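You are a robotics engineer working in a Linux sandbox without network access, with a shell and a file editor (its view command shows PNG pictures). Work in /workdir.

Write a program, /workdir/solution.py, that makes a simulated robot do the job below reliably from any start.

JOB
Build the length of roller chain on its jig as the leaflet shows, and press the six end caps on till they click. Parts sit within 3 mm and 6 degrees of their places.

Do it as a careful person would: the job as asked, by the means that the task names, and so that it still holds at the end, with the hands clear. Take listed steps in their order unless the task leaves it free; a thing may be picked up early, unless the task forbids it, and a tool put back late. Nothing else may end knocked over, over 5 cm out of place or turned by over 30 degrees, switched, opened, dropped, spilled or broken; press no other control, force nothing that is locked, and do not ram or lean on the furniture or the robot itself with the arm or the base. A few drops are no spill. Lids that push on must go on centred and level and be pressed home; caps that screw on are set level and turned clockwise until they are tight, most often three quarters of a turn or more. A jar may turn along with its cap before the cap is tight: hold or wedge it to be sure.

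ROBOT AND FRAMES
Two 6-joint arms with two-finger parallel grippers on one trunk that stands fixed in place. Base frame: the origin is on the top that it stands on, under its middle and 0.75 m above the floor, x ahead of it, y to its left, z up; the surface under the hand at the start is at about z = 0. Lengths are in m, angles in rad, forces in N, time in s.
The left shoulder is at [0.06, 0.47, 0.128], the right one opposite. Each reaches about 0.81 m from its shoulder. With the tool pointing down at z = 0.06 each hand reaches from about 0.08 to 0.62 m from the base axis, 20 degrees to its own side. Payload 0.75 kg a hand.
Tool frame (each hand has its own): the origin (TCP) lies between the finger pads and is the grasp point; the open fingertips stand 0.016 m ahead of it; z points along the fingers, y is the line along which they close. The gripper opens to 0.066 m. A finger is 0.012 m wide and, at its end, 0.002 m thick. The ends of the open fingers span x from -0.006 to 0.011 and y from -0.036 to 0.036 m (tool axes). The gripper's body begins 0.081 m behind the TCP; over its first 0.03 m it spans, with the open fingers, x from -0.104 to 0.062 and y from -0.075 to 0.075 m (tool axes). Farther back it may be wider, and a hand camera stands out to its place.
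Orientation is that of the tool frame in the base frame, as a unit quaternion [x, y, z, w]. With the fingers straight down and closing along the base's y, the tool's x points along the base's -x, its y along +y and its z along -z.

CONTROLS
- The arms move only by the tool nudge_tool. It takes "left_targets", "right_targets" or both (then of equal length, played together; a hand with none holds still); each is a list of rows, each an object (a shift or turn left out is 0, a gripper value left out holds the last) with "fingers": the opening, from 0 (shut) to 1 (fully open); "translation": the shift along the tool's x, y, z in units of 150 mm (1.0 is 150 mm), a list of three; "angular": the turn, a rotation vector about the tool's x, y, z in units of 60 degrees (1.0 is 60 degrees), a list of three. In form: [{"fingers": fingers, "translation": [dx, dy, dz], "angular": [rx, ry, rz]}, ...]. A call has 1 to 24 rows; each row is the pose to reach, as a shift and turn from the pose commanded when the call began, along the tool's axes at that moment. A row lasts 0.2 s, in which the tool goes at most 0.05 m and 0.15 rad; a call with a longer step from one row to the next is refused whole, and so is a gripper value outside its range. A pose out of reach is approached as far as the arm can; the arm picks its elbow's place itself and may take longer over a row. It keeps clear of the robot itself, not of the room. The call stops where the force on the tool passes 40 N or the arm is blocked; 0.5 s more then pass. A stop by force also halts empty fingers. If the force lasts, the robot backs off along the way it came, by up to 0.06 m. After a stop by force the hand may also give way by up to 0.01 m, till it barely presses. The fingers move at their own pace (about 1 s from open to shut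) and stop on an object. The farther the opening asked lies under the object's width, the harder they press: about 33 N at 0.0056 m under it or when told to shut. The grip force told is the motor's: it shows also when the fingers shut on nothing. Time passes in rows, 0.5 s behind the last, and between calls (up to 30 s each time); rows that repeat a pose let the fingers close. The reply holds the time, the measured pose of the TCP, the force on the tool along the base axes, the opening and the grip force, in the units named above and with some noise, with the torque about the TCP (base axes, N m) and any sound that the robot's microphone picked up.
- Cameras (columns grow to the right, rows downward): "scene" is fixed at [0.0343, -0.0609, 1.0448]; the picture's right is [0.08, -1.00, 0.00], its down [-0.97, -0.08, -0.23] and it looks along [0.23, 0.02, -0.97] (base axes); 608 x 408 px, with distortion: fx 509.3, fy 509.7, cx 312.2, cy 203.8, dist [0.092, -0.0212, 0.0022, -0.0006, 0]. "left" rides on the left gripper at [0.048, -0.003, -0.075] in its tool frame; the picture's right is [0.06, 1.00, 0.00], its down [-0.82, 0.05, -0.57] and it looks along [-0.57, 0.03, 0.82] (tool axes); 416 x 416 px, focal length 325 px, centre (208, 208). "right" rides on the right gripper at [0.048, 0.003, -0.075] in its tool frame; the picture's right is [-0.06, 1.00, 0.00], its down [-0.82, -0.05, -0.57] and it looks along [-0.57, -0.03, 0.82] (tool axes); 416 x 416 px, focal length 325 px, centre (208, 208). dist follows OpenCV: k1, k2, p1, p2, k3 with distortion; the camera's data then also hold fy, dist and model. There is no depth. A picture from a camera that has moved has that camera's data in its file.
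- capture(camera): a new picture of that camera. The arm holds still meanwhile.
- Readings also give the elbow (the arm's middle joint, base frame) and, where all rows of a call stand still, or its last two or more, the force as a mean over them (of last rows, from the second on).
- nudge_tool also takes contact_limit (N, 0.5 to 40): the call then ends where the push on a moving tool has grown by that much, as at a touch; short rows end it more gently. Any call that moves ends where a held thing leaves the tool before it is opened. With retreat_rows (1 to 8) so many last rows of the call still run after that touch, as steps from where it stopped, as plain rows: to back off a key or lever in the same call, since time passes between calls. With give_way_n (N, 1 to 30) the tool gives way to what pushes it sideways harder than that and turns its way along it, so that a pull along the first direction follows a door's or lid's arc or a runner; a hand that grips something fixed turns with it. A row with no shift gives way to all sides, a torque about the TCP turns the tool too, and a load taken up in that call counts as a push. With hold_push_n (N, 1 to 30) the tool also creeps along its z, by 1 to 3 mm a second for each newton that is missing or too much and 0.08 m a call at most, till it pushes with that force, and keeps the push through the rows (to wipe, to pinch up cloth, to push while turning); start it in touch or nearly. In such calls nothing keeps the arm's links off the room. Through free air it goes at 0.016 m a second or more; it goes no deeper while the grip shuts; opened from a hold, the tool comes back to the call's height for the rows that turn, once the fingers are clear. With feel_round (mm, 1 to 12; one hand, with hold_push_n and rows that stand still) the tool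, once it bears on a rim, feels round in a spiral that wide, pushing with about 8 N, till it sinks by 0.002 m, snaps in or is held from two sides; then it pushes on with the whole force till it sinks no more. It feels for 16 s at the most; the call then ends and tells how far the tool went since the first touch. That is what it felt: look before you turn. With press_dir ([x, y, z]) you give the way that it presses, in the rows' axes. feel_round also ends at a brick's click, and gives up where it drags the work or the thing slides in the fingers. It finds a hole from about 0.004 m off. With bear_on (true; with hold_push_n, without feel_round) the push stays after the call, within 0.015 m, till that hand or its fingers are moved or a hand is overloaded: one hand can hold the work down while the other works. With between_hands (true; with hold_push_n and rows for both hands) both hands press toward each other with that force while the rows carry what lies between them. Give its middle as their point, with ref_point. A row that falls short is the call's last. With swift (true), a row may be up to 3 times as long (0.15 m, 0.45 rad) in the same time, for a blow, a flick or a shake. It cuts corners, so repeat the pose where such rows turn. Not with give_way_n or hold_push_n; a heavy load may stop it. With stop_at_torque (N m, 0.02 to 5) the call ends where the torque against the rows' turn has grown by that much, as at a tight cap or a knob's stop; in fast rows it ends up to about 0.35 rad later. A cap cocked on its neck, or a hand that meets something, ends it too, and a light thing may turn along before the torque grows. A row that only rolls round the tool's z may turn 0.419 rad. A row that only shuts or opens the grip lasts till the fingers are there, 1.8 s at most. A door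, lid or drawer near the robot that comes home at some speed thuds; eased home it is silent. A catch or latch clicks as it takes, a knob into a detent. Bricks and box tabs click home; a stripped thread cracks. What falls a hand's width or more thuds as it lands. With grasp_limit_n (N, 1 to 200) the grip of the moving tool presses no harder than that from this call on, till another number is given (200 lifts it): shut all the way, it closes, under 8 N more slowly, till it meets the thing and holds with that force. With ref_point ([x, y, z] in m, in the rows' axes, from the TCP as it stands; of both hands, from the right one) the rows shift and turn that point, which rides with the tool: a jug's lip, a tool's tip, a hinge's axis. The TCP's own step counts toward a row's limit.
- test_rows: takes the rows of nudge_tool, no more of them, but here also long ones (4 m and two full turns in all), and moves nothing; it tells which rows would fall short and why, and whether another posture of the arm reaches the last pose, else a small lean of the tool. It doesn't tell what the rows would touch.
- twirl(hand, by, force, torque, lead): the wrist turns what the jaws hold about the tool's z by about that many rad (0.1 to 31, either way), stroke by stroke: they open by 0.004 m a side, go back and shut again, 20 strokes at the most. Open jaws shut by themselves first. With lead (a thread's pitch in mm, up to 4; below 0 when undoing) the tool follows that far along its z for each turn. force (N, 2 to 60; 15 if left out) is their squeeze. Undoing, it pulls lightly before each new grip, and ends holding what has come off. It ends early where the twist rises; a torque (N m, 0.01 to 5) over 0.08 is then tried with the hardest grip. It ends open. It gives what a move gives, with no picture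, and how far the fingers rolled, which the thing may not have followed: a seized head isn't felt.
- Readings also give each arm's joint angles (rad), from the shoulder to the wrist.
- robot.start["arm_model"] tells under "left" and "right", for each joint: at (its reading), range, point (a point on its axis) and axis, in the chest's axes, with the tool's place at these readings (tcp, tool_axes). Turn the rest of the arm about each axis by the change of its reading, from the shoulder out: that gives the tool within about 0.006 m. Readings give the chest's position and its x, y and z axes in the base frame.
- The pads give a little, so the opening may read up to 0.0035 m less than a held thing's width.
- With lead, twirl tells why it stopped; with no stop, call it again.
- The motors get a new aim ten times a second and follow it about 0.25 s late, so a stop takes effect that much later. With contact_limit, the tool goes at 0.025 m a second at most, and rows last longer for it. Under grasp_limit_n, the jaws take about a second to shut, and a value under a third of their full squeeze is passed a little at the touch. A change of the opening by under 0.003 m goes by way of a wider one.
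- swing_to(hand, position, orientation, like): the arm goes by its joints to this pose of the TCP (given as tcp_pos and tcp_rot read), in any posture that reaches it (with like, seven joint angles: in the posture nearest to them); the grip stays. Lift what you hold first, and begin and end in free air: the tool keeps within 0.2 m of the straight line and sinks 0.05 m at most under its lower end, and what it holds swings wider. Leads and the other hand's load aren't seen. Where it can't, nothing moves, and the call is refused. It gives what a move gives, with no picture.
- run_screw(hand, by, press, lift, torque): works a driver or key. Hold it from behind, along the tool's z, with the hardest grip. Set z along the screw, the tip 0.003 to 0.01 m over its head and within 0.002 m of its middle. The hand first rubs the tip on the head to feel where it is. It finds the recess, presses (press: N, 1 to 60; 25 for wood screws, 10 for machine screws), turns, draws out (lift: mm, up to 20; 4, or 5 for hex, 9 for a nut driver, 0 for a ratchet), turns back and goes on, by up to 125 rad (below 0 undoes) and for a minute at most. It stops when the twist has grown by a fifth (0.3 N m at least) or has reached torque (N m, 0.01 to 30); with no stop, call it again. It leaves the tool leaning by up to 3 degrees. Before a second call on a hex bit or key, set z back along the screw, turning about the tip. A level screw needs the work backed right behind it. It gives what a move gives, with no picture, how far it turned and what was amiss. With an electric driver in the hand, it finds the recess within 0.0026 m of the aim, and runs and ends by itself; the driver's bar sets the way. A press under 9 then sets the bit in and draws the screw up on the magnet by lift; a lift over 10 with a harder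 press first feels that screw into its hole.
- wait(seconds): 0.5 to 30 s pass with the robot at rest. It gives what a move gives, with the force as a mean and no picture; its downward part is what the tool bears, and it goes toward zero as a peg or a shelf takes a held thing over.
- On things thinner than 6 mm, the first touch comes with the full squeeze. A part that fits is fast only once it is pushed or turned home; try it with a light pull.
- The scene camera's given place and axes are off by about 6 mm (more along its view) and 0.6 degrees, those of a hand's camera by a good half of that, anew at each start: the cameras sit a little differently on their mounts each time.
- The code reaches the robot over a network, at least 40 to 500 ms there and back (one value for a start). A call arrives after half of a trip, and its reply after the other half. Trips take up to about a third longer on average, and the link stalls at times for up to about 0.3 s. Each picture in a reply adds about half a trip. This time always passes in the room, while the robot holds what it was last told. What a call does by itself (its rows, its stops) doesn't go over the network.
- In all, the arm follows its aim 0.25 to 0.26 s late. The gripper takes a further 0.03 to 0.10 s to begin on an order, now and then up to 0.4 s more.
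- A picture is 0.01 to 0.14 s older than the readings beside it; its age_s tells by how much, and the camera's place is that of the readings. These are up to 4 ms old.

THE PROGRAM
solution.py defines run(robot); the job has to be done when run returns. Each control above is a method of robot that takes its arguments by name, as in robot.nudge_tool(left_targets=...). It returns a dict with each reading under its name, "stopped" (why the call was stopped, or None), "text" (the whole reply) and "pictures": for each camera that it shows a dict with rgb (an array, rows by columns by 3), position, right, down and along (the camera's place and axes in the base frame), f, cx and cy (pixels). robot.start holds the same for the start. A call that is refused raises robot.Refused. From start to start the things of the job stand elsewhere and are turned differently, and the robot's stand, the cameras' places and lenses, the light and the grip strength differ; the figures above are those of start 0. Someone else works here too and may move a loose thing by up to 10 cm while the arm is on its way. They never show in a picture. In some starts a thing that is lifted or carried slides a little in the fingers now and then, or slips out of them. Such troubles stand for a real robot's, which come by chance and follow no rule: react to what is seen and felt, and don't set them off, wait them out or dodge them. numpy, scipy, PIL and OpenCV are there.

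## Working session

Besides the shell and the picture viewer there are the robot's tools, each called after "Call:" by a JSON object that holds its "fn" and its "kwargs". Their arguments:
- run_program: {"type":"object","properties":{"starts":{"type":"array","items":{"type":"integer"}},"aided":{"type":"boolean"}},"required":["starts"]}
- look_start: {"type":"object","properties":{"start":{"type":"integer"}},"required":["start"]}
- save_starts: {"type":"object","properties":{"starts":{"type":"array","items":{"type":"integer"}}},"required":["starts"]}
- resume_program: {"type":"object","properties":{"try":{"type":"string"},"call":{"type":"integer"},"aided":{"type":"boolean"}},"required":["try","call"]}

Start 0 reads:
time: 0.0
left_tcp_pos: [0.2882, -0.001, 0.2125]
left_tcp_rot: [0.002, 1.0, 0.008, -0.003]
left_ft_force: [-0.1, 1.6, -1.7]
left_wrist_torque: [0.02, -0.01, 0.02]
left_opening: 0.0661
left_gripper_force: 0.1
left_joint angles: [1.121, 0.726, 0.0, 0.508, 0.0, 1.925, 1.115]
left_elbow: [0.1658, 0.251, 0.3133]
right_tcp_pos: [0.3084, -0.3259, 0.2802]
right_tcp_rot: [-0.002, 1.0, -0.003, -0.004]
right_ft_force: [-0.8, 0.5, 0.2]
right_wrist_torque: [-0.02, 0.01, 0.01]
right_opening: 0.0661
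right_gripper_force: 0.0
right_joint angles: [0.527, -0.22, 0.0, 1.635, -0.002, 1.737, 0.522]
right_elbow: [0.0541, -0.4738, 0.434]
chest position: [0.0002, -0.0, 0.1279]
chest axes: [[1.0, 0.0004, 0.0], [-0.0004, 1.0, 0.0], [0.0, 0.0, 1.0]]
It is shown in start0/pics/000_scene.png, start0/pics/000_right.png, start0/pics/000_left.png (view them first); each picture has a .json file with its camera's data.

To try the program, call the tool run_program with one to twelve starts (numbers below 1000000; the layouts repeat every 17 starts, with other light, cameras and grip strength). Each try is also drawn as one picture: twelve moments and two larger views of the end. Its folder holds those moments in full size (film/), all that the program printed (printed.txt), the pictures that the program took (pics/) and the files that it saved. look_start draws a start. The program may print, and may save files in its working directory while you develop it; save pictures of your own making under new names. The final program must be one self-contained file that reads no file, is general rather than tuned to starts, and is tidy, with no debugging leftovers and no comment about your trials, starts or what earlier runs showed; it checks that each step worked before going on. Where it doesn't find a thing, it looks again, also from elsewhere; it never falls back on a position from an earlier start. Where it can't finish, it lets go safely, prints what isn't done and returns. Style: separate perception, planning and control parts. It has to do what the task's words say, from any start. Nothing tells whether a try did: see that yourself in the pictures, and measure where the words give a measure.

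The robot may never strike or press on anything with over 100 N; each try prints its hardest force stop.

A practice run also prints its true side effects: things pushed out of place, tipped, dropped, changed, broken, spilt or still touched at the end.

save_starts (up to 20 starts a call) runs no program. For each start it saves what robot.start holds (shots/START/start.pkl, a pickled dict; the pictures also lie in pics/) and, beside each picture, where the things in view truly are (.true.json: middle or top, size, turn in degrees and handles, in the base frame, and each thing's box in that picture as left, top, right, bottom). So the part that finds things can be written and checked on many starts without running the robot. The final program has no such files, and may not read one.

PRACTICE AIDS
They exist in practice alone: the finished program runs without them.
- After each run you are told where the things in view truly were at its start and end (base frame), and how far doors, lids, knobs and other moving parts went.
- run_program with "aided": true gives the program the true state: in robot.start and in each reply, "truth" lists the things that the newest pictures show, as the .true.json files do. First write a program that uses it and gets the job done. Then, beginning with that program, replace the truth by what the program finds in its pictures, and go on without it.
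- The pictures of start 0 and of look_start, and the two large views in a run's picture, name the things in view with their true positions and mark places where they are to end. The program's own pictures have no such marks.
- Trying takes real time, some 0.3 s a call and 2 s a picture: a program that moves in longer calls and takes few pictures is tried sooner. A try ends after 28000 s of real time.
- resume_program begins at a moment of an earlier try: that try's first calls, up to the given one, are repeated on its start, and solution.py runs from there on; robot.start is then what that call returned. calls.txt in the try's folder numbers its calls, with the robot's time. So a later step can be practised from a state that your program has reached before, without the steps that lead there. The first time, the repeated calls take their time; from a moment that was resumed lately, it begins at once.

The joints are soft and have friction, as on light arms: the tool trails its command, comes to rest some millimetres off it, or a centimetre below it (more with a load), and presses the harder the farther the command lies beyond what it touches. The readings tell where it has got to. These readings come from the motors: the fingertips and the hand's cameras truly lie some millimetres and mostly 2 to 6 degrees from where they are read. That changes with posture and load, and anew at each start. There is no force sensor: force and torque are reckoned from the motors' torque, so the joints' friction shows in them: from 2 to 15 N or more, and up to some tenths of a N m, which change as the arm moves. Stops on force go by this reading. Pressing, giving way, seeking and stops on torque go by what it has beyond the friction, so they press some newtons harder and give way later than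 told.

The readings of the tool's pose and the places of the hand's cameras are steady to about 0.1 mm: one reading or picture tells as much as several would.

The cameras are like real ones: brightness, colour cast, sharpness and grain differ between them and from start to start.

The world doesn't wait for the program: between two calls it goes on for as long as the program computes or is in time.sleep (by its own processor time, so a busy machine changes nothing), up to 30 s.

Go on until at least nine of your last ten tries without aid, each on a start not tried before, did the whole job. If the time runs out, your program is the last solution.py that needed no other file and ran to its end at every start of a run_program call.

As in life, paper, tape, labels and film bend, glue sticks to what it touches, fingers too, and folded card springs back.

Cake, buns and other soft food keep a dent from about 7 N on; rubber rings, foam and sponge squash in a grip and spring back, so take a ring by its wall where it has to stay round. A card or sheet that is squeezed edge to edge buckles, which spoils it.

```bash
cd /workdir; ls -laR . | head -50; cat start0/pics/*.json; nproc; python3 -c "import cv2, scipy, numpy; print(cv2.__version__, scipy.__version__, numpy.__version__)"
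```

```text
.:
total 16
drwxr-xr-x  4 agent agent 4096 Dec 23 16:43 .
drwxr-xr-x 22 root  root  4096 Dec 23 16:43 ..
drwxr-xr-x  2 agent agent 4096 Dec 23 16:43 pics
drwxr-xr-x  3 agent agent 4096 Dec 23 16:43 start0

./pics:
total 8
drwxr-xr-x 2 agent agent 4096 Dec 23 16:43 .
drwxr-xr-x 4 agent agent 4096 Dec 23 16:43 ..

./start0:
total 12
drwxr-xr-x 3 agent agent 4096 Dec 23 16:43 .
drwxr-xr-x 4 agent agent 4096 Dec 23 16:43 ..
drwxr-xr-x 2 agent agent 4096 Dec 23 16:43 pics

./start0/pics:
total 948
drwxr-xr-x 2 agent agent   4096 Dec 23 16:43 .
drwxr-xr-x 3 agent agent   4096 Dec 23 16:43 ..
-rw-r--r-- 1 agent agent    199 Jan  1  1970 000_left.json
-rw-r--r-- 1 agent agent 262884 Jan  1  1970 000_left.png
-rw-r--r-- 1 agent agent    199 Jan  1  1970 000_right.json
-rw-r--r-- 1 agent agent 254617 Jan  1  1970 000_right.png
-rw-r--r-- 1 agent agent    276 Jan  1  1970 000_scene.json
-rw-r--r-- 1 agent agent 424958 Jan  1  1970 000_scene.png
{"position": [0.2407, -0.0039, 0.2871], "right": [-0.0562, 0.9983, 0.0155], "down": [0.8212, 0.0373, 0.5695], "along": [0.5679, 0.0448, -0.8219], "f": 325.4, "cx": 208.0, "cy": 208.0, "age_s": 0.023}{"position": [0.2613, -0.3232, 0.3552], "right": [0.056, 0.9984, -0.0076], "down": [0.8222, -0.0418, 0.5676], "along": [0.5664, -0.038, -0.8233], "f": 325.4, "cx": 208.0, "cy": 208.0, "age_s": 0.033}{"position": [0.0343, -0.0609, 1.0448], "right": [0.0772, -0.997, 0.0], "down": [-0.9702, -0.0751, -0.2303], "along": [0.2297, 0.0178, -0.9731], "f": 509.3, "cx": 312.2, "cy": 203.8, "fy": 509.7, "dist": [0.092, -0.0212, 0.0022, -0.0006, 0], "model": "radial", "age_s": 0.087}2
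4.12.0 1.16.1 2.3.5
```

View /workdir/start0/pics/000_scene.png

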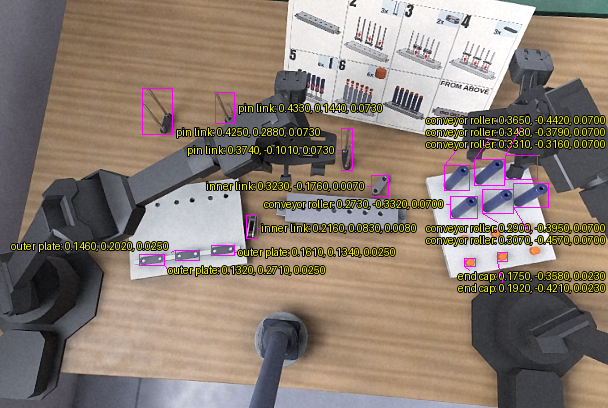

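View /workdir/start0/pics/000_left.png

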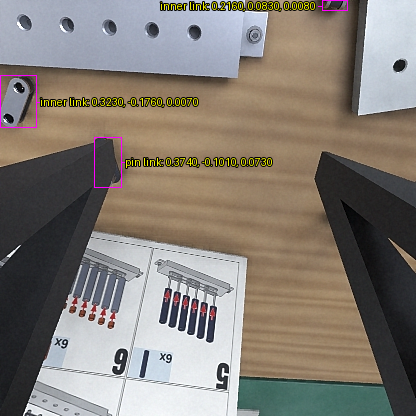

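View /workdir/start0/pics/000_right.png

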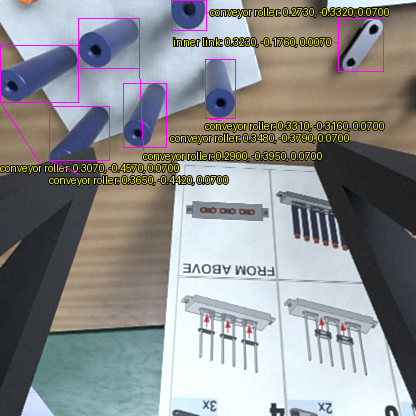

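Call:
{"fn": "save_starts", "kwargs": {"starts": [0,1,2,3,4,5,6,7,8,9,10,11,12,13,14,15,16]}}

```text
shots/0: start.pkl, pics/000_scene.true.json, pics/000_right.true.json, pics/000_left.true.json
shots/1: start.pkl, pics/000_scene.true.json, pics/000_right.true.json, pics/000_left.true.json
shots/2: start.pkl, pics/000_scene.true.json, pics/000_right.true.json, pics/000_left.true.json
shots/3: start.pkl, pics/000_scene.true.json, pics/000_right.true.json, pics/000_left.true.json
shots/4: start.pkl, pics/000_scene.true.json, pics/000_right.true.json, pics/000_left.true.json
shots/5: start.pkl, pics/000_scene.true.json, pics/000_right.true.json, pics/000_left.true.json
shots/6: start.pkl, pics/000_scene.true.json, pics/000_right.true.json, pics/000_left.true.json
shots/7: start.pkl, pics/000_scene.true.json, pics/000_right.true.json, pics/000_left.true.json
shots/8: start.pkl, pics/000_scene.true.json, pics/000_right.true.json, pics/000_left.true.json
shots/9: start.pkl, pics/000_scene.true.json, pics/000_right.true.json, pics/000_left.true.json
shots/10: start.pkl, pics/000_scene.true.json, pics/000_right.true.json, pics/000_left.true.json
shots/11: start.pkl, pics/000_scene.true.json, pics/000_right.true.json, pics/000_left.true.json
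shots/12: start.pkl, pics/000_scene.true.json, pics/000_right.true.json, pics/000_left.true.json
shots/13: start.pkl, pics/000_scene.true.json, pics/000_right.true.json, pics/000_left.true.json
shots/14: start.pkl, pics/000_scene.true.json, pics/000_right.true.json, pics/000_left.true.json
shots/15: start.pkl, pics/000_scene.true.json, pics/000_right.true.json, pics/000_left.true.json
shots/16: start.pkl, pics/000_scene.true.json, pics/000_right.true.json, pics/000_left.true.json
```

Call:
{"fn": "look_start", "kwargs": {"start": 1}}

```text
time: 0.0
left_tcp_pos: [0.2879, -0.0008, 0.2121]
left_tcp_rot: [0.003, 1.0, 0.008, -0.003]
left_ft_force: [0.9, 0.3, 0.6]
left_wrist_torque: [0.04, 0.04, 0.0]
left_opening: 0.0661
left_gripper_force: 0.0
left_joint angles: [1.121, 0.724, 0.0, 0.511, 0.0, 1.923, 1.114]
left_elbow: [0.1658, 0.251, 0.3131]
right_tcp_pos: [0.3373, -0.2455, 0.2152]
right_tcp_rot: [-0.002, 1.0, -0.003, -0.005]
right_ft_force: [-0.7, 0.2, -0.1]
right_wrist_torque: [-0.01, -0.03, 0.04]
right_opening: 0.0661
right_gripper_force: 0.1
right_joint angles: [0.679, 0.0, 0.0, 1.614, 0.002, 1.539, 0.674]
right_elbow: [0.1062, -0.4331, 0.428]
chest position: [-0.0001, -0.0, 0.1279]
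chest axes: [[1.0, 0.0, 0.0], [0.0, 1.0, 0.0], [0.0, 0.0, 1.0]]
head pan, tilt: [0.082, 1.031]
pictures: runs/002_start1/pics/000_scene.png, runs/002_start1/pics/000_right.png, runs/002_start1/pics/000_left.png
```

```bash
cd /workdir; ls -R shots/0 runs; cat shots/0/pics/000_scene.true.json; echo; python3 -c "
import pickle
d=pickle.load(open('shots/0/start.pkl','rb'))
for k,v in d.items():
    if k=='pictures':
        for c,p in v.items(): print(c,{a:(b.shape if hasattr(b,'shape') and a=='rgb' else b) for a,b in p.items()})
    else: print(k,v)
"
```

```text
runs:
002_start1

runs/002_start1:
pics

runs/002_start1/pics:
000_left.json
000_left.png
000_right.json
000_right.png
000_scene.json
000_scene.png

shots/0:
pics
start.pkl

shots/0/pics:
000_left.json
000_left.png
000_left.true.json
000_right.json
000_right.png
000_right.true.json
000_scene.json
000_scene.png
000_scene.true.json
{"time_s": 0.0, "things": [{"name": "pin link", "centre": [0.425, 0.288, 0.073], "size": [0.048, 0.016, 0.145], "yaw": -9.0, "tilt": 0, "foot_top_z": [0.0, 0.145], "box": [142, 88, 172, 134]}, {"name": "outer plate", "centre": [0.132, 0.271, 0.025], "size": [0.047, 0.016, 0.002], "yaw": -78.0, "tilt": 0, "foot_top_z": [0.024, 0.026], "box": [139, 254, 164, 265]}, {"name": "pin link", "centre": [0.433, 0.144, 0.073], "size": [0.048, 0.016, 0.145], "yaw": 50.0, "tilt": 0, "foot_top_z": [0.0, 0.145], "box": [215, 92, 234, 123]}, {"name": "outer plate", "centre": [0.146, 0.202, 0.025], "size": [0.047, 0.016, 0.002], "yaw": -78.0, "tilt": 0, "foot_top_z": [0.024, 0.026], "box": [175, 250, 199, 260]}, {"name": "pin link", "centre": [0.374, -0.101, 0.073], "size": [0.048, 0.016, 0.145], "yaw": 12.0, "tilt": 0, "foot_top_z": [0.0, 0.145], "box": [341, 128, 352, 170]}, {"name": "outer plate", "centre":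 [0.161, 0.134, 0.025], "size": [0.047, 0.016, 0.002], "yaw": -78.0, "tilt": 0, "foot_top_z": [0.024, 0.026], "box": [211, 245, 234, 255]}, {"name": "inner link", "centre": [0.216, 0.083, 0.008], "size": [0.047, 0.016, 0.014], "yaw": 177.0, "tilt": 90, "foot_top_z": [0.0, 0.016], "box": [246, 215, 257, 238]}, {"name": "inner link", "centre": [0.323, -0.176, 0.007], "size": [0.047, 0.016, 0.014], "yaw": -31.0, "tilt": 0, "foot_top_z": [0.0, 0.014], "box": [371, 175, 388, 196]}, {"name": "conveyor roller", "centre": [0.273, -0.332, 0.07], "size": [0.02, 0.02, 0.108], "yaw": -75.0, "tilt": 0, "foot_top_z": [0.016, 0.124], "box": [450, 196, 477, 218]}, {"name": "conveyor roller", "centre": [0.29, -0.395, 0.07], "size": [0.02, 0.02, 0.108], "yaw": -75.0, "tilt": 0, "foot_top_z": [0.016, 0.124], "box": [482, 189, 513, 213]}, {"name": "conveyor roller", "centre": [0.307, -0.457, 0.07], "size": [0.02, 0.02, 0.108], "yaw": -75.0, "tilt": 0, "foot_top_z": [0.016, 0.124], "box": [513, 183, 548, 207]}, {"name": "conveyor roller", "centre": [0.331, -0.316, 0.07], "size": [0.02, 0.02, 0.108], "yaw": -75.0, "tilt": 0, "foot_top_z": [0.016, 0.124], "box": [444, 165, 469, 190]}, {"name": "conveyor roller", "centre": [0.348, -0.379, 0.07], "size": [0.02, 0.02, 0.108], "yaw": -75.0, "tilt": 0, "foot_top_z": [0.016, 0.124], "box": [474, 159, 504, 185]}, {"name": "conveyor roller", "centre": [0.365, -0.442, 0.07], "size": [0.02, 0.02, 0.108], "yaw": -75.0, "tilt": 0, "foot_top_z": [0.016, 0.124], "box": [505, 155, 537, 179]}, {"name": "end cap", "centre": [0.175, -0.358, 0.023], "size": [0.016, 0.016, 0.014], "yaw": -75.0, "tilt": 0, "foot_top_z": [0.016, 0.03], "box": [464, 258, 475, 266]}, {"name": "end cap", "centre": [0.192, -0.421, 0.023], "size": [0.016, 0.016, 0.014], "yaw": -75.0, "tilt":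 0, "foot_top_z": [0.016, 0.03], "box": [497, 252, 507, 261]}]}
stopped None
text time: 0.0
left_tcp_pos: [0.2882, -0.001, 0.2125]
left_tcp_rot: [0.002, 1.0, 0.008, -0.003]
left_ft_force: [-0.1, 1.6, -1.7]
left_wrist_torque: [0.02, -0.01, 0.02]
left_opening: 0.0661
left_gripper_force: 0.1
left_joint angles: [1.121, 0.726, 0.0, 0.508, 0.0, 1.925, 1.115]
left_elbow: [0.1658, 0.251, 0.3133]
right_tcp_pos: [0.3084, -0.3259, 0.2802]
right_tcp_rot: [-0.002, 1.0, -0.003, -0.004]
right_ft_force: [-0.8, 0.5, 0.2]
right_wrist_torque: [-0.02, 0.01, 0.01]
right_opening: 0.0661
right_gripper_force: 0.0
right_joint angles: [0.527, -0.22, 0.0, 1.635, -0.002, 1.737, 0.522]
right_elbow: [0.0541, -0.4738, 0.434]
chest position: [0.0002, -0.0, 0.1279]
chest axes: [[1.0, 0.0004, 0.0], [-0.0004, 1.0, 0.0], [0.0, 0.0, 1.0]]
time 0.0
left_tcp_pos [0.2882, -0.001, 0.2125]
left_tcp_rot [0.002, 1.0, 0.008, -0.003]
left_ft_force [-0.1, 1.6, -1.7]
left_wrist_torque [0.02, -0.01, 0.02]
left_opening 0.0661
left_gripper_force 0.1
left_joint angles [1.121, 0.726, 0.0, 0.508, 0.0, 1.925, 1.115]
left_elbow [0.1658, 0.251, 0.3133]
right_tcp_pos [0.3084, -0.3259, 0.2802]
right_tcp_rot [-0.002, 1.0, -0.003, -0.004]
right_ft_force [-0.8, 0.5, 0.2]
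right_wrist_torque [-0.02, 0.01, 0.01]
right_opening 0.0661
right_gripper_force 0.0
right_joint angles [0.527, -0.22, 0.0, 1.635, -0.002, 1.737, 0.522]
right_elbow [0.0541, -0.4738, 0.434]
chest position [0.0002, -0.0, 0.1279]
chest axes [[1.0, 0.0004, 0.0], [-0.0004, 1.0, 0.0], [0.0, 0.0, 1.0]]
scene {'position': array([ 0.0343, -0.0609,  1.0448]), 'right': array([ 0.0772, -0.997 ,  0.    ]), 'down': array([-0.9702, -0.0751, -0.2303]), 'along': array([ 0.2297,  0.0178, -0.9731]), 'f': 509.3, 'cx': 312.2, 'cy': 203.8, 'fy': 509.7, 'dist': array([ 0.092 , -0.0212,  0.0022, -0.0006,  0.    ]), 'model': 'radial', 'age_s': 0.087, 'rgb': (408, 608, 3)}
right {'position': array([ 0.2613, -0.3232,  0.3552]), 'right': array([ 0.056 ,  0.9984, -0.0076]), 'down': array([ 0.8222, -0.0418,  0.5676]), 'along': array([ 0.5664, -0.038 , -0.8233]), 'f': 325.4, 'cx': 208.0, 'cy': 208.0, 'age_s': 0.033, 'rgb': (416, 416, 3)}
left {'position': array([ 0.2407, -0.0039,  0.2871]), 'right': array([-0.0562,  0.9983,  0.0155]), 'down': array([0.8212, 0.0373, 0.5695]), 'along': array([ 0.5679,  0.0448, -0.8219]), 'f': 325.4, 'cx': 208.0, 'cy': 208.0, 'age_s': 0.023, 'rgb': (416, 416, 3)}
arm_model {'left': {'at': [1.11963, 0.72623, 0.0, 0.50719, 0.0007, 1.92527, 1.11474], 'range': [[-3.05433, 3.05433], [-1.81514, 1.22173], [0.0, 0.0], [0.03491, 3.10669], [-3.05433, 3.05433], [-1.8326, 2.19911], [-3.05433, 3.05433]], 'point': [[0.06, 0.47, -0.048], [0.06, 0.47, 0.0], [0.06, 0.47, 0.0], [0.1663, 0.2506, 0.1848], [0.2485, 0.0808, 0.251], [0.2897, -0.0041, 0.2841], [0.2888, -0.0026, 0.1794]], 'axis': [[0.0, 0.0, -1.0], [0.9, 0.4359, 0.0], [0.0, 0.0, 0.0], [0.9, 0.4359, 0.0], [-0.4114, 0.8492, -0.331], [0.9001, 0.4357, -0.0007], [0.0081, -0.0151, 0.9999]], 'slides': [False, False, False, False, False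, False, False], 'tcp': [0.2881, -0.0011, 0.0844], 'tool_axes': [[-1.0, 0.0044, 0.0074], [0.0045, 0.9999, 0.015], [-0.0073, 0.0151, -0.9999]]}, 'right': {'at': [0.52657, -0.21904, 0.0, 1.63555, -0.00122, 1.7373, 0.5222], 'range': [[-3.05433, 3.05433], [-1.81514, 1.22173], [0.0, 0.0], [0.03491, 3.10669], [-3.05433, 3.05433], [-1.8326, 2.19911], [-3.05433, 3.05433]], 'point': [[0.06, -0.47, -0.048], [0.06, -0.47, 0.0], [0.06, -0.47, 0.0], [0.0539, -0.4736, 0.3058], [0.2247, -0.3742, 0.3366], [0.3102, -0.3246, 0.352], [0.3091, -0.3253, 0.2472]], 'axis': [[0.0, 0.0, 1.0], [-0.5025, 0.8645, 0.0], [0.0, 0.0, 0.0], [-0.5025, 0.8645, 0.0], [0.8543, 0.4966, 0.1538], [-0.5024, 0.8646, -0.0011], [-0.0098, -0.007, -0.9999]], 'slides': [False, False, False, False, False, False, False], 'tcp': [0.3083, -0.326, 0.1522], 'tool_axes': [[-1.0, -0.0033, 0.009], [-0.0034, 1.0, -0.007], [-0.009, -0.007, -0.9999]]}}
```

```bash
cd /workdir; python3 -c "
from PIL import Image
im=Image.open('shots/0/pics/000_scene.png'); im.resize((1824,1224),Image.LANCZOS).save('/tmp/a.png')
"
```

```text
(no output)
```

View /tmp/a.png

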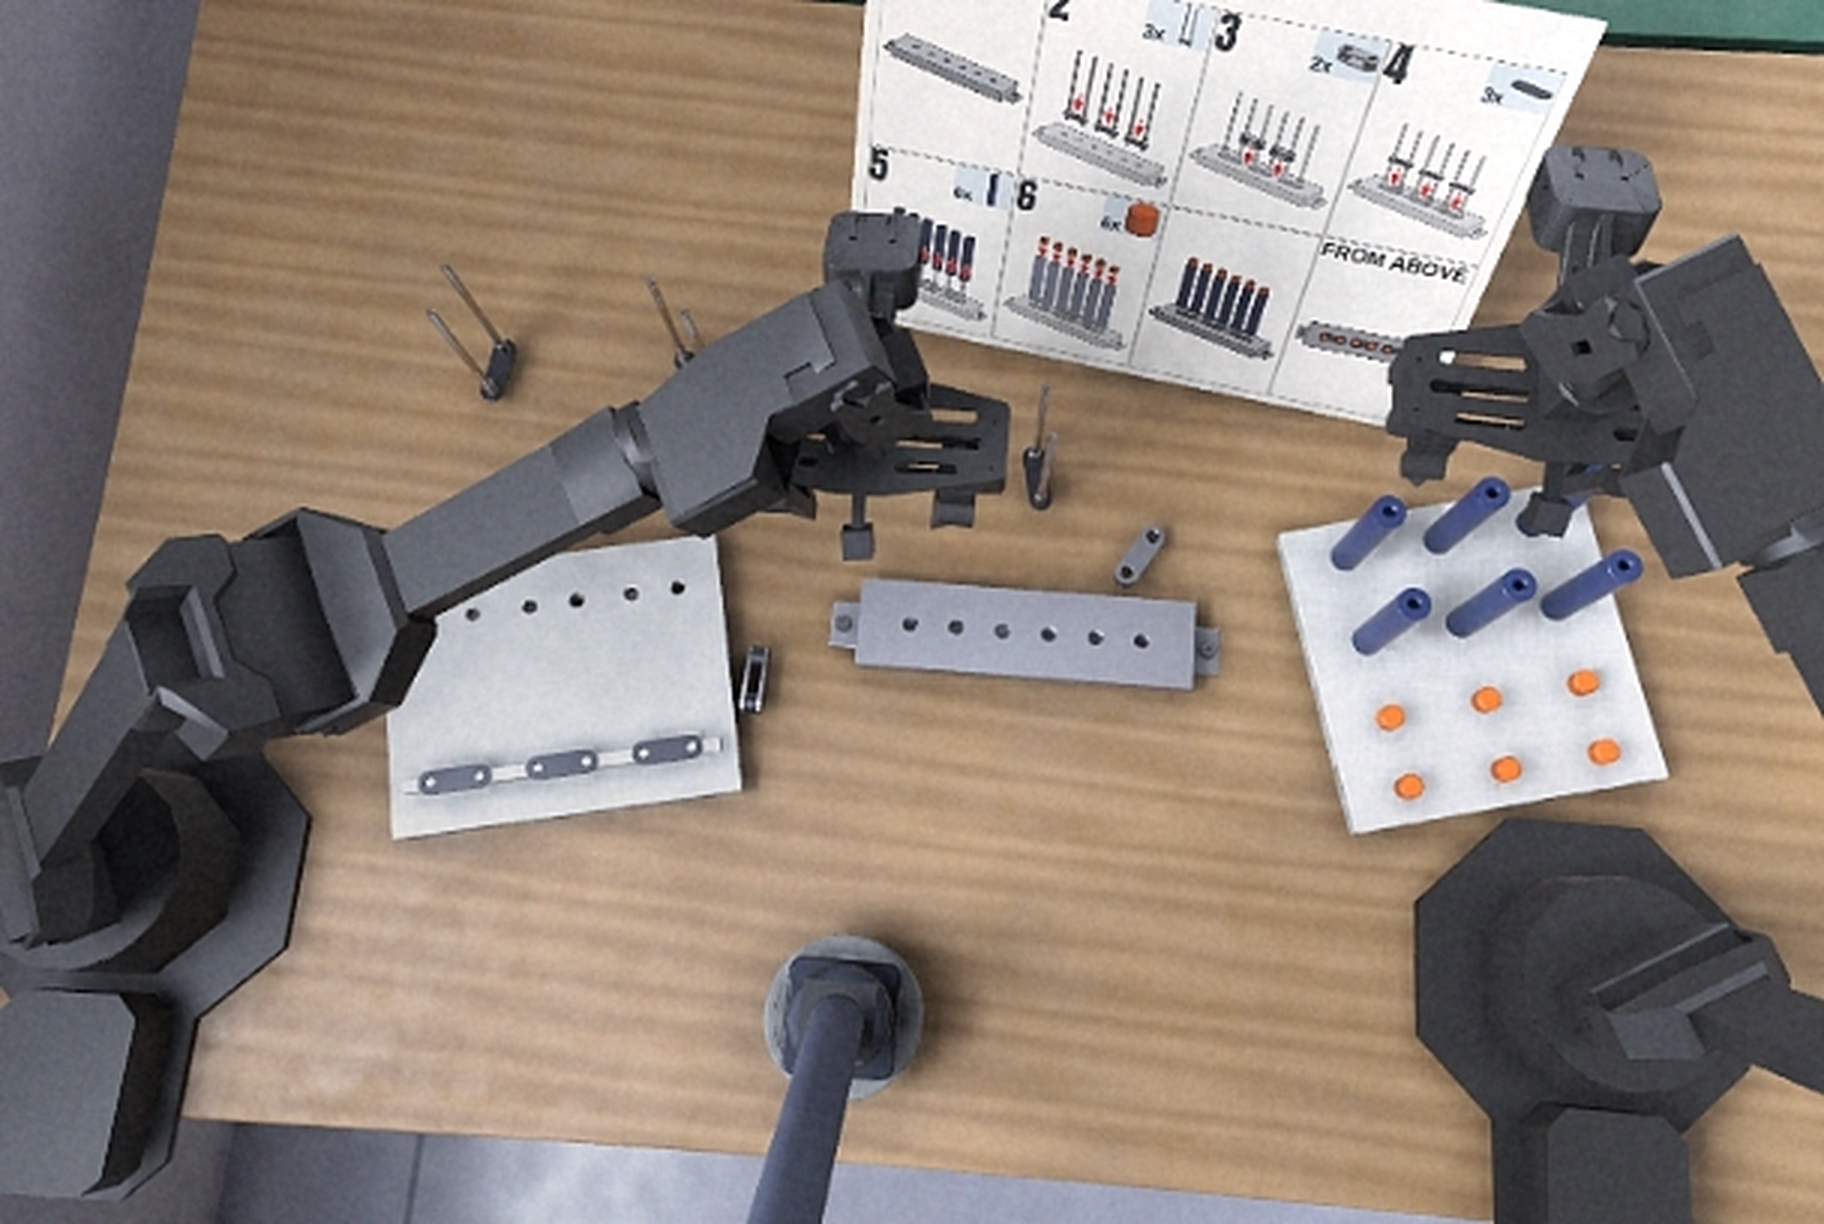

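```bash
cd /workdir; python3 -c "
from PIL import Image
for k in range(3):
    W=Image.new('RGB',(608*3,408*2))
    for i in range(6):
        s=k*6+i
        if s>16: break
        W.paste(Image.open(f'shots/{s}/pics/000_scene.png'),((i%3)*608,(i//3)*408))
    W.save(f'/tmp/m{k}.png')
"
python3 - <<'E'
import json
for s in range(17):
    T={}
    for c in ['scene','left','right']:
        for t in json.load(open(f'/workdir/shots/{s}/pics/000_{c}.true.json'))['things']:
            T[(t['name'],tuple(t['centre']))]=t
    print('start',s)
    for n in ['pin link','inner link','outer plate','conveyor roller','end cap']:
        print('  ',n,[(t['centre'],t['yaw'],t['tilt']) for k,t in T.items() if k[0]==n][:3])
    print('  other',[t for k,t in T.items() if k[0] not in ['pin link','inner link','outer plate','conveyor roller','end cap']])
E
```

```text
start 0
   pin link [([0.425, 0.288, 0.073], -9.0, 0), ([0.433, 0.144, 0.073], 50.0, 0), ([0.374, -0.101, 0.073], 12.0, 0)]
   inner link [([0.216, 0.083, 0.008], 177.0, 90), ([0.323, -0.176, 0.007], -31.0, 0)]
   outer plate [([0.132, 0.271, 0.025], -78.0, 0), ([0.146, 0.202, 0.025], -78.0, 0), ([0.161, 0.134, 0.025], -78.0, 0)]
   conveyor roller [([0.273, -0.332, 0.07], -75.0, 0), ([0.29, -0.395, 0.07], -75.0, 0), ([0.307, -0.457, 0.07], -75.0, 0)]
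   end cap [([0.175, -0.358, 0.023], -75.0, 0), ([0.192, -0.421, 0.023], -75.0, 0)]
  other []
start 1
   pin link [([0.249, 0.333, 0.073], -91.0, 0), ([0.392, 0.167, 0.073], 76.0, 0), ([0.18, 0.353, 0.073], -97.0, 0)]
   inner link [([0.384, -0.073, 0.007], -138.0, 0), ([0.122, 0.012, 0.007], -137.0, 0)]
   outer plate [([0.214, 0.228, 0.025], -89.0, 0), ([0.215, 0.158, 0.025], -89.0, 0), ([0.215, 0.088, 0.025], -89.0, 0)]
   conveyor roller [([0.33, -0.3, 0.07], -89.0, 0), ([0.331, -0.365, 0.07], -89.0, 0), ([0.332, -0.43, 0.07], -89.0, 0)]
   end cap [([0.228, -0.302, 0.023], -89.0, 0), ([0.229, -0.367, 0.023], -89.0, 0)]
  other []
start 2
   pin link [([0.502, 0.122, 0.006], 71.0, 92), ([0.35, -0.1, 0.073], 19.0, 0), ([0.16, 0.291, 0.073], 51.0, 0)]
   inner link [([0.368, 0.327, 0.007], -13.0, 0), ([0.148, -0.099, 0.007], 170.0, 0)]
   outer plate [([0.241, 0.233, 0.025], -89.0, 0), ([0.242, 0.163, 0.025], -89.0, 0), ([0.242, 0.093, 0.025], -89.0, 0)]
   conveyor roller [([0.338, -0.359, 0.07], -108.0, 0), ([0.317, -0.42, 0.07], -108.0, 0), ([0.296, -0.482, 0.07], -108.0, 0)]
   end cap [([0.229, -0.247, 0.007], 37.0, 0), ([0.22, -0.388, 0.023], -108.0, 0)]
  other []
start 3
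   pin link [([0.425, 0.119, 0.073], -102.0, 0), ([0.106, 0.31, 0.073], -20.0, 0), ([0.127, -0.093, 0.073], -119.0, 0)]
   inner link [([0.168, 0.213, 0.007], -67.0, 0), ([0.39, -0.174, 0.007], -60.0, 0)]
   outer plate [([0.206, 0.273, 0.025], -82.0, 0), ([0.216, 0.204, 0.025], -82.0, 0), ([0.227, 0.135, 0.025], -82.0, 0)]
   conveyor roller [([0.313, -0.333, 0.07], -82.0, 0), ([0.323, -0.398, 0.07], -82.0, 0), ([0.332, -0.462, 0.07], -82.0, 0)]
   end cap [([0.212, -0.348, 0.023], -82.0, 0), ([0.222, -0.412, 0.023], -82.0, 0)]
  other []
start 4
   pin link [([0.406, 0.344, 0.073], 3.0, 0), ([0.071, 0.202, 0.073], -37.0, 0), ([0.163, 0.147, 0.073], 139.0, 0)]
   inner link [([0.379, 0.132, 0.007], 159.0, 0), ([0.436, 0.416, 0.007], -118.0, 0)]
   outer plate [([0.215, 0.424, 0.025], -92.0, 0), ([0.212, 0.354, 0.025], -92.0, 0), ([0.21, 0.284, 0.025], -92.0, 0)]
   conveyor roller [([0.256, -0.144, 0.07], -105.0, 0), ([0.239, -0.207, 0.07], -105.0, 0), ([0.223, -0.269, 0.07], -105.0, 0)]
   end cap [([0.158, -0.117, 0.023], -105.0, 0), ([0.141, -0.18, 0.023], -105.0, 0)]
  other []
start 5
   pin link [([0.382, 0.288, 0.073], -90.0, 0), ([0.391, -0.038, 0.073], 57.0, 0), ([0.096, 0.067, 0.073], -100.0, 0)]
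   inner link [([0.292, 0.326, 0.007], 78.0, 0), ([0.163, 0.278, 0.007], 117.0, 0)]
   outer plate [([0.207, 0.227, 0.025], -95.0, 0), ([0.201, 0.157, 0.025], -95.0, 0), ([0.195, 0.088, 0.025], -95.0, 0)]
   conveyor roller [([0.295, -0.282, 0.07], -92.0, 0), ([0.292, -0.347, 0.07], -92.0, 0), ([0.29, -0.412, 0.07], -92.0, 0)]
   end cap [([0.205, -0.23, 0.007], 50.0, 0), ([0.19, -0.343, 0.023], -92.0, 0)]
  other []
start 6
   pin link [([0.449, 0.284, 0.073], 22.0, 0), ([0.103, 0.225, 0.073], -126.0, 0), ([0.394, -0.103, 0.073], 129.0, 0)]
   inner link [([0.225, 0.084, 0.007], -150.0, 0), ([0.152, 0.311, 0.007], 33.0, 0)]
   outer plate [([0.217, 0.3, 0.025], -90.0, 0), ([0.217, 0.23, 0.025], -90.0, 0), ([0.217, 0.16, 0.025], -90.0, 0)]
   conveyor roller [([0.292, -0.25, 0.07], -101.0, 0), ([0.28, -0.314, 0.07], -101.0, 0), ([0.268, -0.378, 0.07], -101.0, 0)]
   end cap [([0.191, -0.231, 0.023], -101.0, 0), ([0.179, -0.295, 0.023], -101.0, 0)]
  other []
start 7
   pin link [([0.295, 0.124, 0.073], 126.0, 0), ([0.397, 0.005, 0.073], -59.0, 0), ([0.389, 0.163, 0.073], 57.0, 0)]
   inner link [([0.399, 0.289, 0.007], -143.0, 0), ([0.226, 0.371, 0.023], -136.0, 0)]
   outer plate [([0.161, 0.362, 0.025], -77.0, 0), ([0.177, 0.293, 0.025], -77.0, 0), ([0.193, 0.225, 0.025], -77.0, 0)]
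   conveyor roller [([0.277, -0.226, 0.07], -92.0, 0), ([0.275, -0.291, 0.07], -92.0, 0), ([0.273, -0.356, 0.07], -92.0, 0)]
   end cap [([0.175, -0.223, 0.023], -92.0, 0), ([0.173, -0.288, 0.023], -92.0, 0)]
  other []
start 8
   pin link [([0.187, 0.262, 0.073], 42.0, 0), ([0.231, 0.48, 0.031], -83.0, 74), ([0.154, 0.148, 0.073], 53.0, 0)]
   inner link [([0.283, 0.356, 0.023], 19.0, 0), ([0.407, 0.206, 0.007], 120.0, 0)]
   outer plate [([0.216, 0.493, 0.025], -88.0, 16), ([0.224, 0.422, 0.025], -88.0, 0), ([0.226, 0.352, 0.025], -88.0, 0)]
   conveyor roller [([0.219, -0.122, 0.07], -100.0, 0), ([0.207, -0.186, 0.07], -100.0, 0), ([0.196, -0.25, 0.07], -100.0, 0)]
   end cap [([0.119, -0.104, 0.023], -100.0, 0), ([0.107, -0.168, 0.023], -100.0, 0)]
  other []
start 9
   pin link [([0.195, 0.077, 0.073], 118.0, 0), ([0.35, -0.01, 0.073], -9.0, 0), ([0.423, 0.33, 0.073], 104.0, 0)]
   inner link [([0.133, 0.368, 0.007], 175.0, 0), ([0.361, 0.407, 0.023], -44.0, 0)]
   outer plate [([0.224, 0.403, 0.025], -95.0, 0), ([0.218, 0.333, 0.025], -95.0, 0), ([0.211, 0.263, 0.025], -95.0, 0)]
   conveyor roller [([0.282, -0.208, 0.07], -89.0, 0), ([0.284, -0.273, 0.07], -89.0, 0), ([0.286, -0.338, 0.07], -89.0, 0)]
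   end cap [([0.18, -0.211, 0.023], -89.0, 0), ([0.182, -0.276, 0.023], -89.0, 0)]
  other []
start 10
   pin link [([0.38, 0.145, 0.073], -80.0, 0), ([0.357, 0.01, 0.073], 84.0, 0), ([0.397, 0.409, 0.073], -178.0, 0)]
   inner link [([0.115, 0.301, 0.007], -21.0, 0), ([0.192, 0.026, 0.007], 85.0, 0)]
   outer plate [([0.206, 0.423, 0.025], -92.0, 0), ([0.203, 0.353, 0.025], -92.0, 0), ([0.2, 0.283, 0.025], -92.0, 0)]
   conveyor roller [([0.26, -0.17, 0.07], -87.0, 0), ([0.264, -0.234, 0.07], -87.0, 0), ([0.267, -0.299, 0.07], -87.0, 0)]
   end cap [([0.158, -0.176, 0.023], -87.0, 0), ([0.162, -0.241, 0.023], -87.0, 0)]
  other []
start 11
   pin link [([0.408, 0.088, 0.073], 99.0, 0), ([0.078, 0.299, 0.073], -71.0, 0), ([0.344, 0.093, 0.073], -7.0, 0)]
   inner link [([0.389, 0.218, 0.014], 169.0, 20), ([0.374, 0.436, 0.007], -177.0, 0)]
   outer plate [([0.217, 0.35, 0.025], -90.0, 0), ([0.217, 0.21, 0.025], -90.0, 0)]
   conveyor roller [([0.315, -0.241, 0.07], -93.0, 0), ([0.311, -0.306, 0.07], -93.0, 0), ([0.308, -0.371, 0.07], -93.0, 0)]
   end cap [([0.227, -0.148, 0.007], -134.0, 0), ([0.21, -0.301, 0.023], -93.0, 0), ([0.206, -0.366, 0.023], -93.0, 0)]
  other []
start 12
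   pin link [([0.361, 0.375, 0.073], -162.0, 0), ([0.362, 0.01, 0.073], -62.0, 0), ([0.212, -0.175, 0.073], 67.0, 0)]
   inner link [([0.307, 0.082, 0.007], 159.0, 0), ([0.114, 0.247, 0.007], -41.0, 0)]
   outer plate [([0.166, 0.277, 0.025], -86.0, 0), ([0.17, 0.208, 0.025], -86.0, 0), ([0.174, 0.138, 0.025], -86.0, 0)]
   conveyor roller [([0.299, -0.293, 0.07], -83.0, 0), ([0.307, -0.357, 0.07], -83.0, 0), ([0.314, -0.422, 0.07], -83.0, 0)]
   end cap [([0.198, -0.305, 0.023], -83.0, 0), ([0.206, -0.369, 0.023], -83.0, 0)]
  other []
start 13
   pin link [([0.39, 0.092, 0.073], 16.0, 0), ([0.4, 0.311, 0.073], 149.0, 0), ([0.355, -0.158, 0.073], -2.0, 0)]
   inner link [([0.391, 0.24, 0.007], -58.0, 0), ([0.327, 0.009, 0.007], -100.0, 0)]
   outer plate [([0.105, 0.254, 0.025], -71.0, 0), ([0.128, 0.188, 0.025], -71.0, 0), ([0.152, 0.122, 0.025], -71.0, 0)]
   conveyor roller [([0.311, -0.306, 0.07], -108.0, 0), ([0.291, -0.368, 0.07], -108.0, 0), ([0.27, -0.429, 0.07], -108.0, 0)]
   end cap [([0.214, -0.274, 0.023], -108.0, 0), ([0.194, -0.336, 0.023], -108.0, 0)]
  other []
start 14
   pin link [([0.141, 0.291, 0.073], 30.0, 0), ([0.383, 0.129, 0.073], 78.0, 0), ([0.144, 0.209, 0.073], -116.0, 0)]
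   inner link []
   outer plate [([0.217, 0.45, 0.025], -90.0, 0), ([0.217, 0.38, 0.025], -90.0, 0), ([0.217, 0.31, 0.025], -90.0, 0)]
   conveyor roller [([0.312, -0.151, 0.07], -85.0, 0), ([0.317, -0.215, 0.07], -85.0, 0), ([0.323, -0.28, 0.07], -85.0, 0)]
   end cap [([0.21, -0.159, 0.023], -85.0, 0), ([0.216, -0.224, 0.023], -85.0, 0), ([0.221, -0.289, 0.023], -85.0, 0)]
  other []
start 15
   pin link [([0.305, 0.424, 0.073], -121.0, 0), ([0.394, -0.019, 0.073], -142.0, 0), ([0.406, 0.312, 0.073], -51.0, 0)]
   inner link [([0.195, 0.028, 0.007], -62.0, 0), ([0.31, -0.013, 0.007], 92.0, 0)]
   outer plate [([0.212, 0.33, 0.025], -90.0, 0), ([0.212, 0.26, 0.025], -90.0, 0), ([0.211, 0.19, 0.025], -90.0, 0)]
   conveyor roller [([0.303, -0.267, 0.07], -106.0, 0), ([0.285, -0.329, 0.07], -106.0, 0), ([0.267, -0.392, 0.07], -106.0, 0)]
   end cap [([0.205, -0.239, 0.023], -106.0, 0), ([0.187, -0.301, 0.023], -106.0, 0)]
  other []
start 16
   pin link [([0.099, 0.184, 0.073], -146.0, 0), ([0.409, 0.001, 0.073], 141.0, 0), ([0.416, 0.225, 0.073], -63.0, 0)]
   inner link [([0.191, 0.346, 0.007], 146.0, 0), ([0.149, -0.118, 0.007], 25.0, 0)]
   outer plate [([0.202, 0.28, 0.025], -89.0, 0), ([0.202, 0.21, 0.025], -89.0, 0), ([0.203, 0.14, 0.025], -89.0, 0)]
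   conveyor roller [([0.272, -0.329, 0.07], -68.0, 0), ([0.297, -0.389, 0.07], -68.0, 0), ([0.322, -0.449, 0.07], -68.0, 0)]
   end cap [([0.178, -0.368, 0.023], -68.0, 0), ([0.203, -0.428, 0.023], -68.0, 0)]
  other []
```

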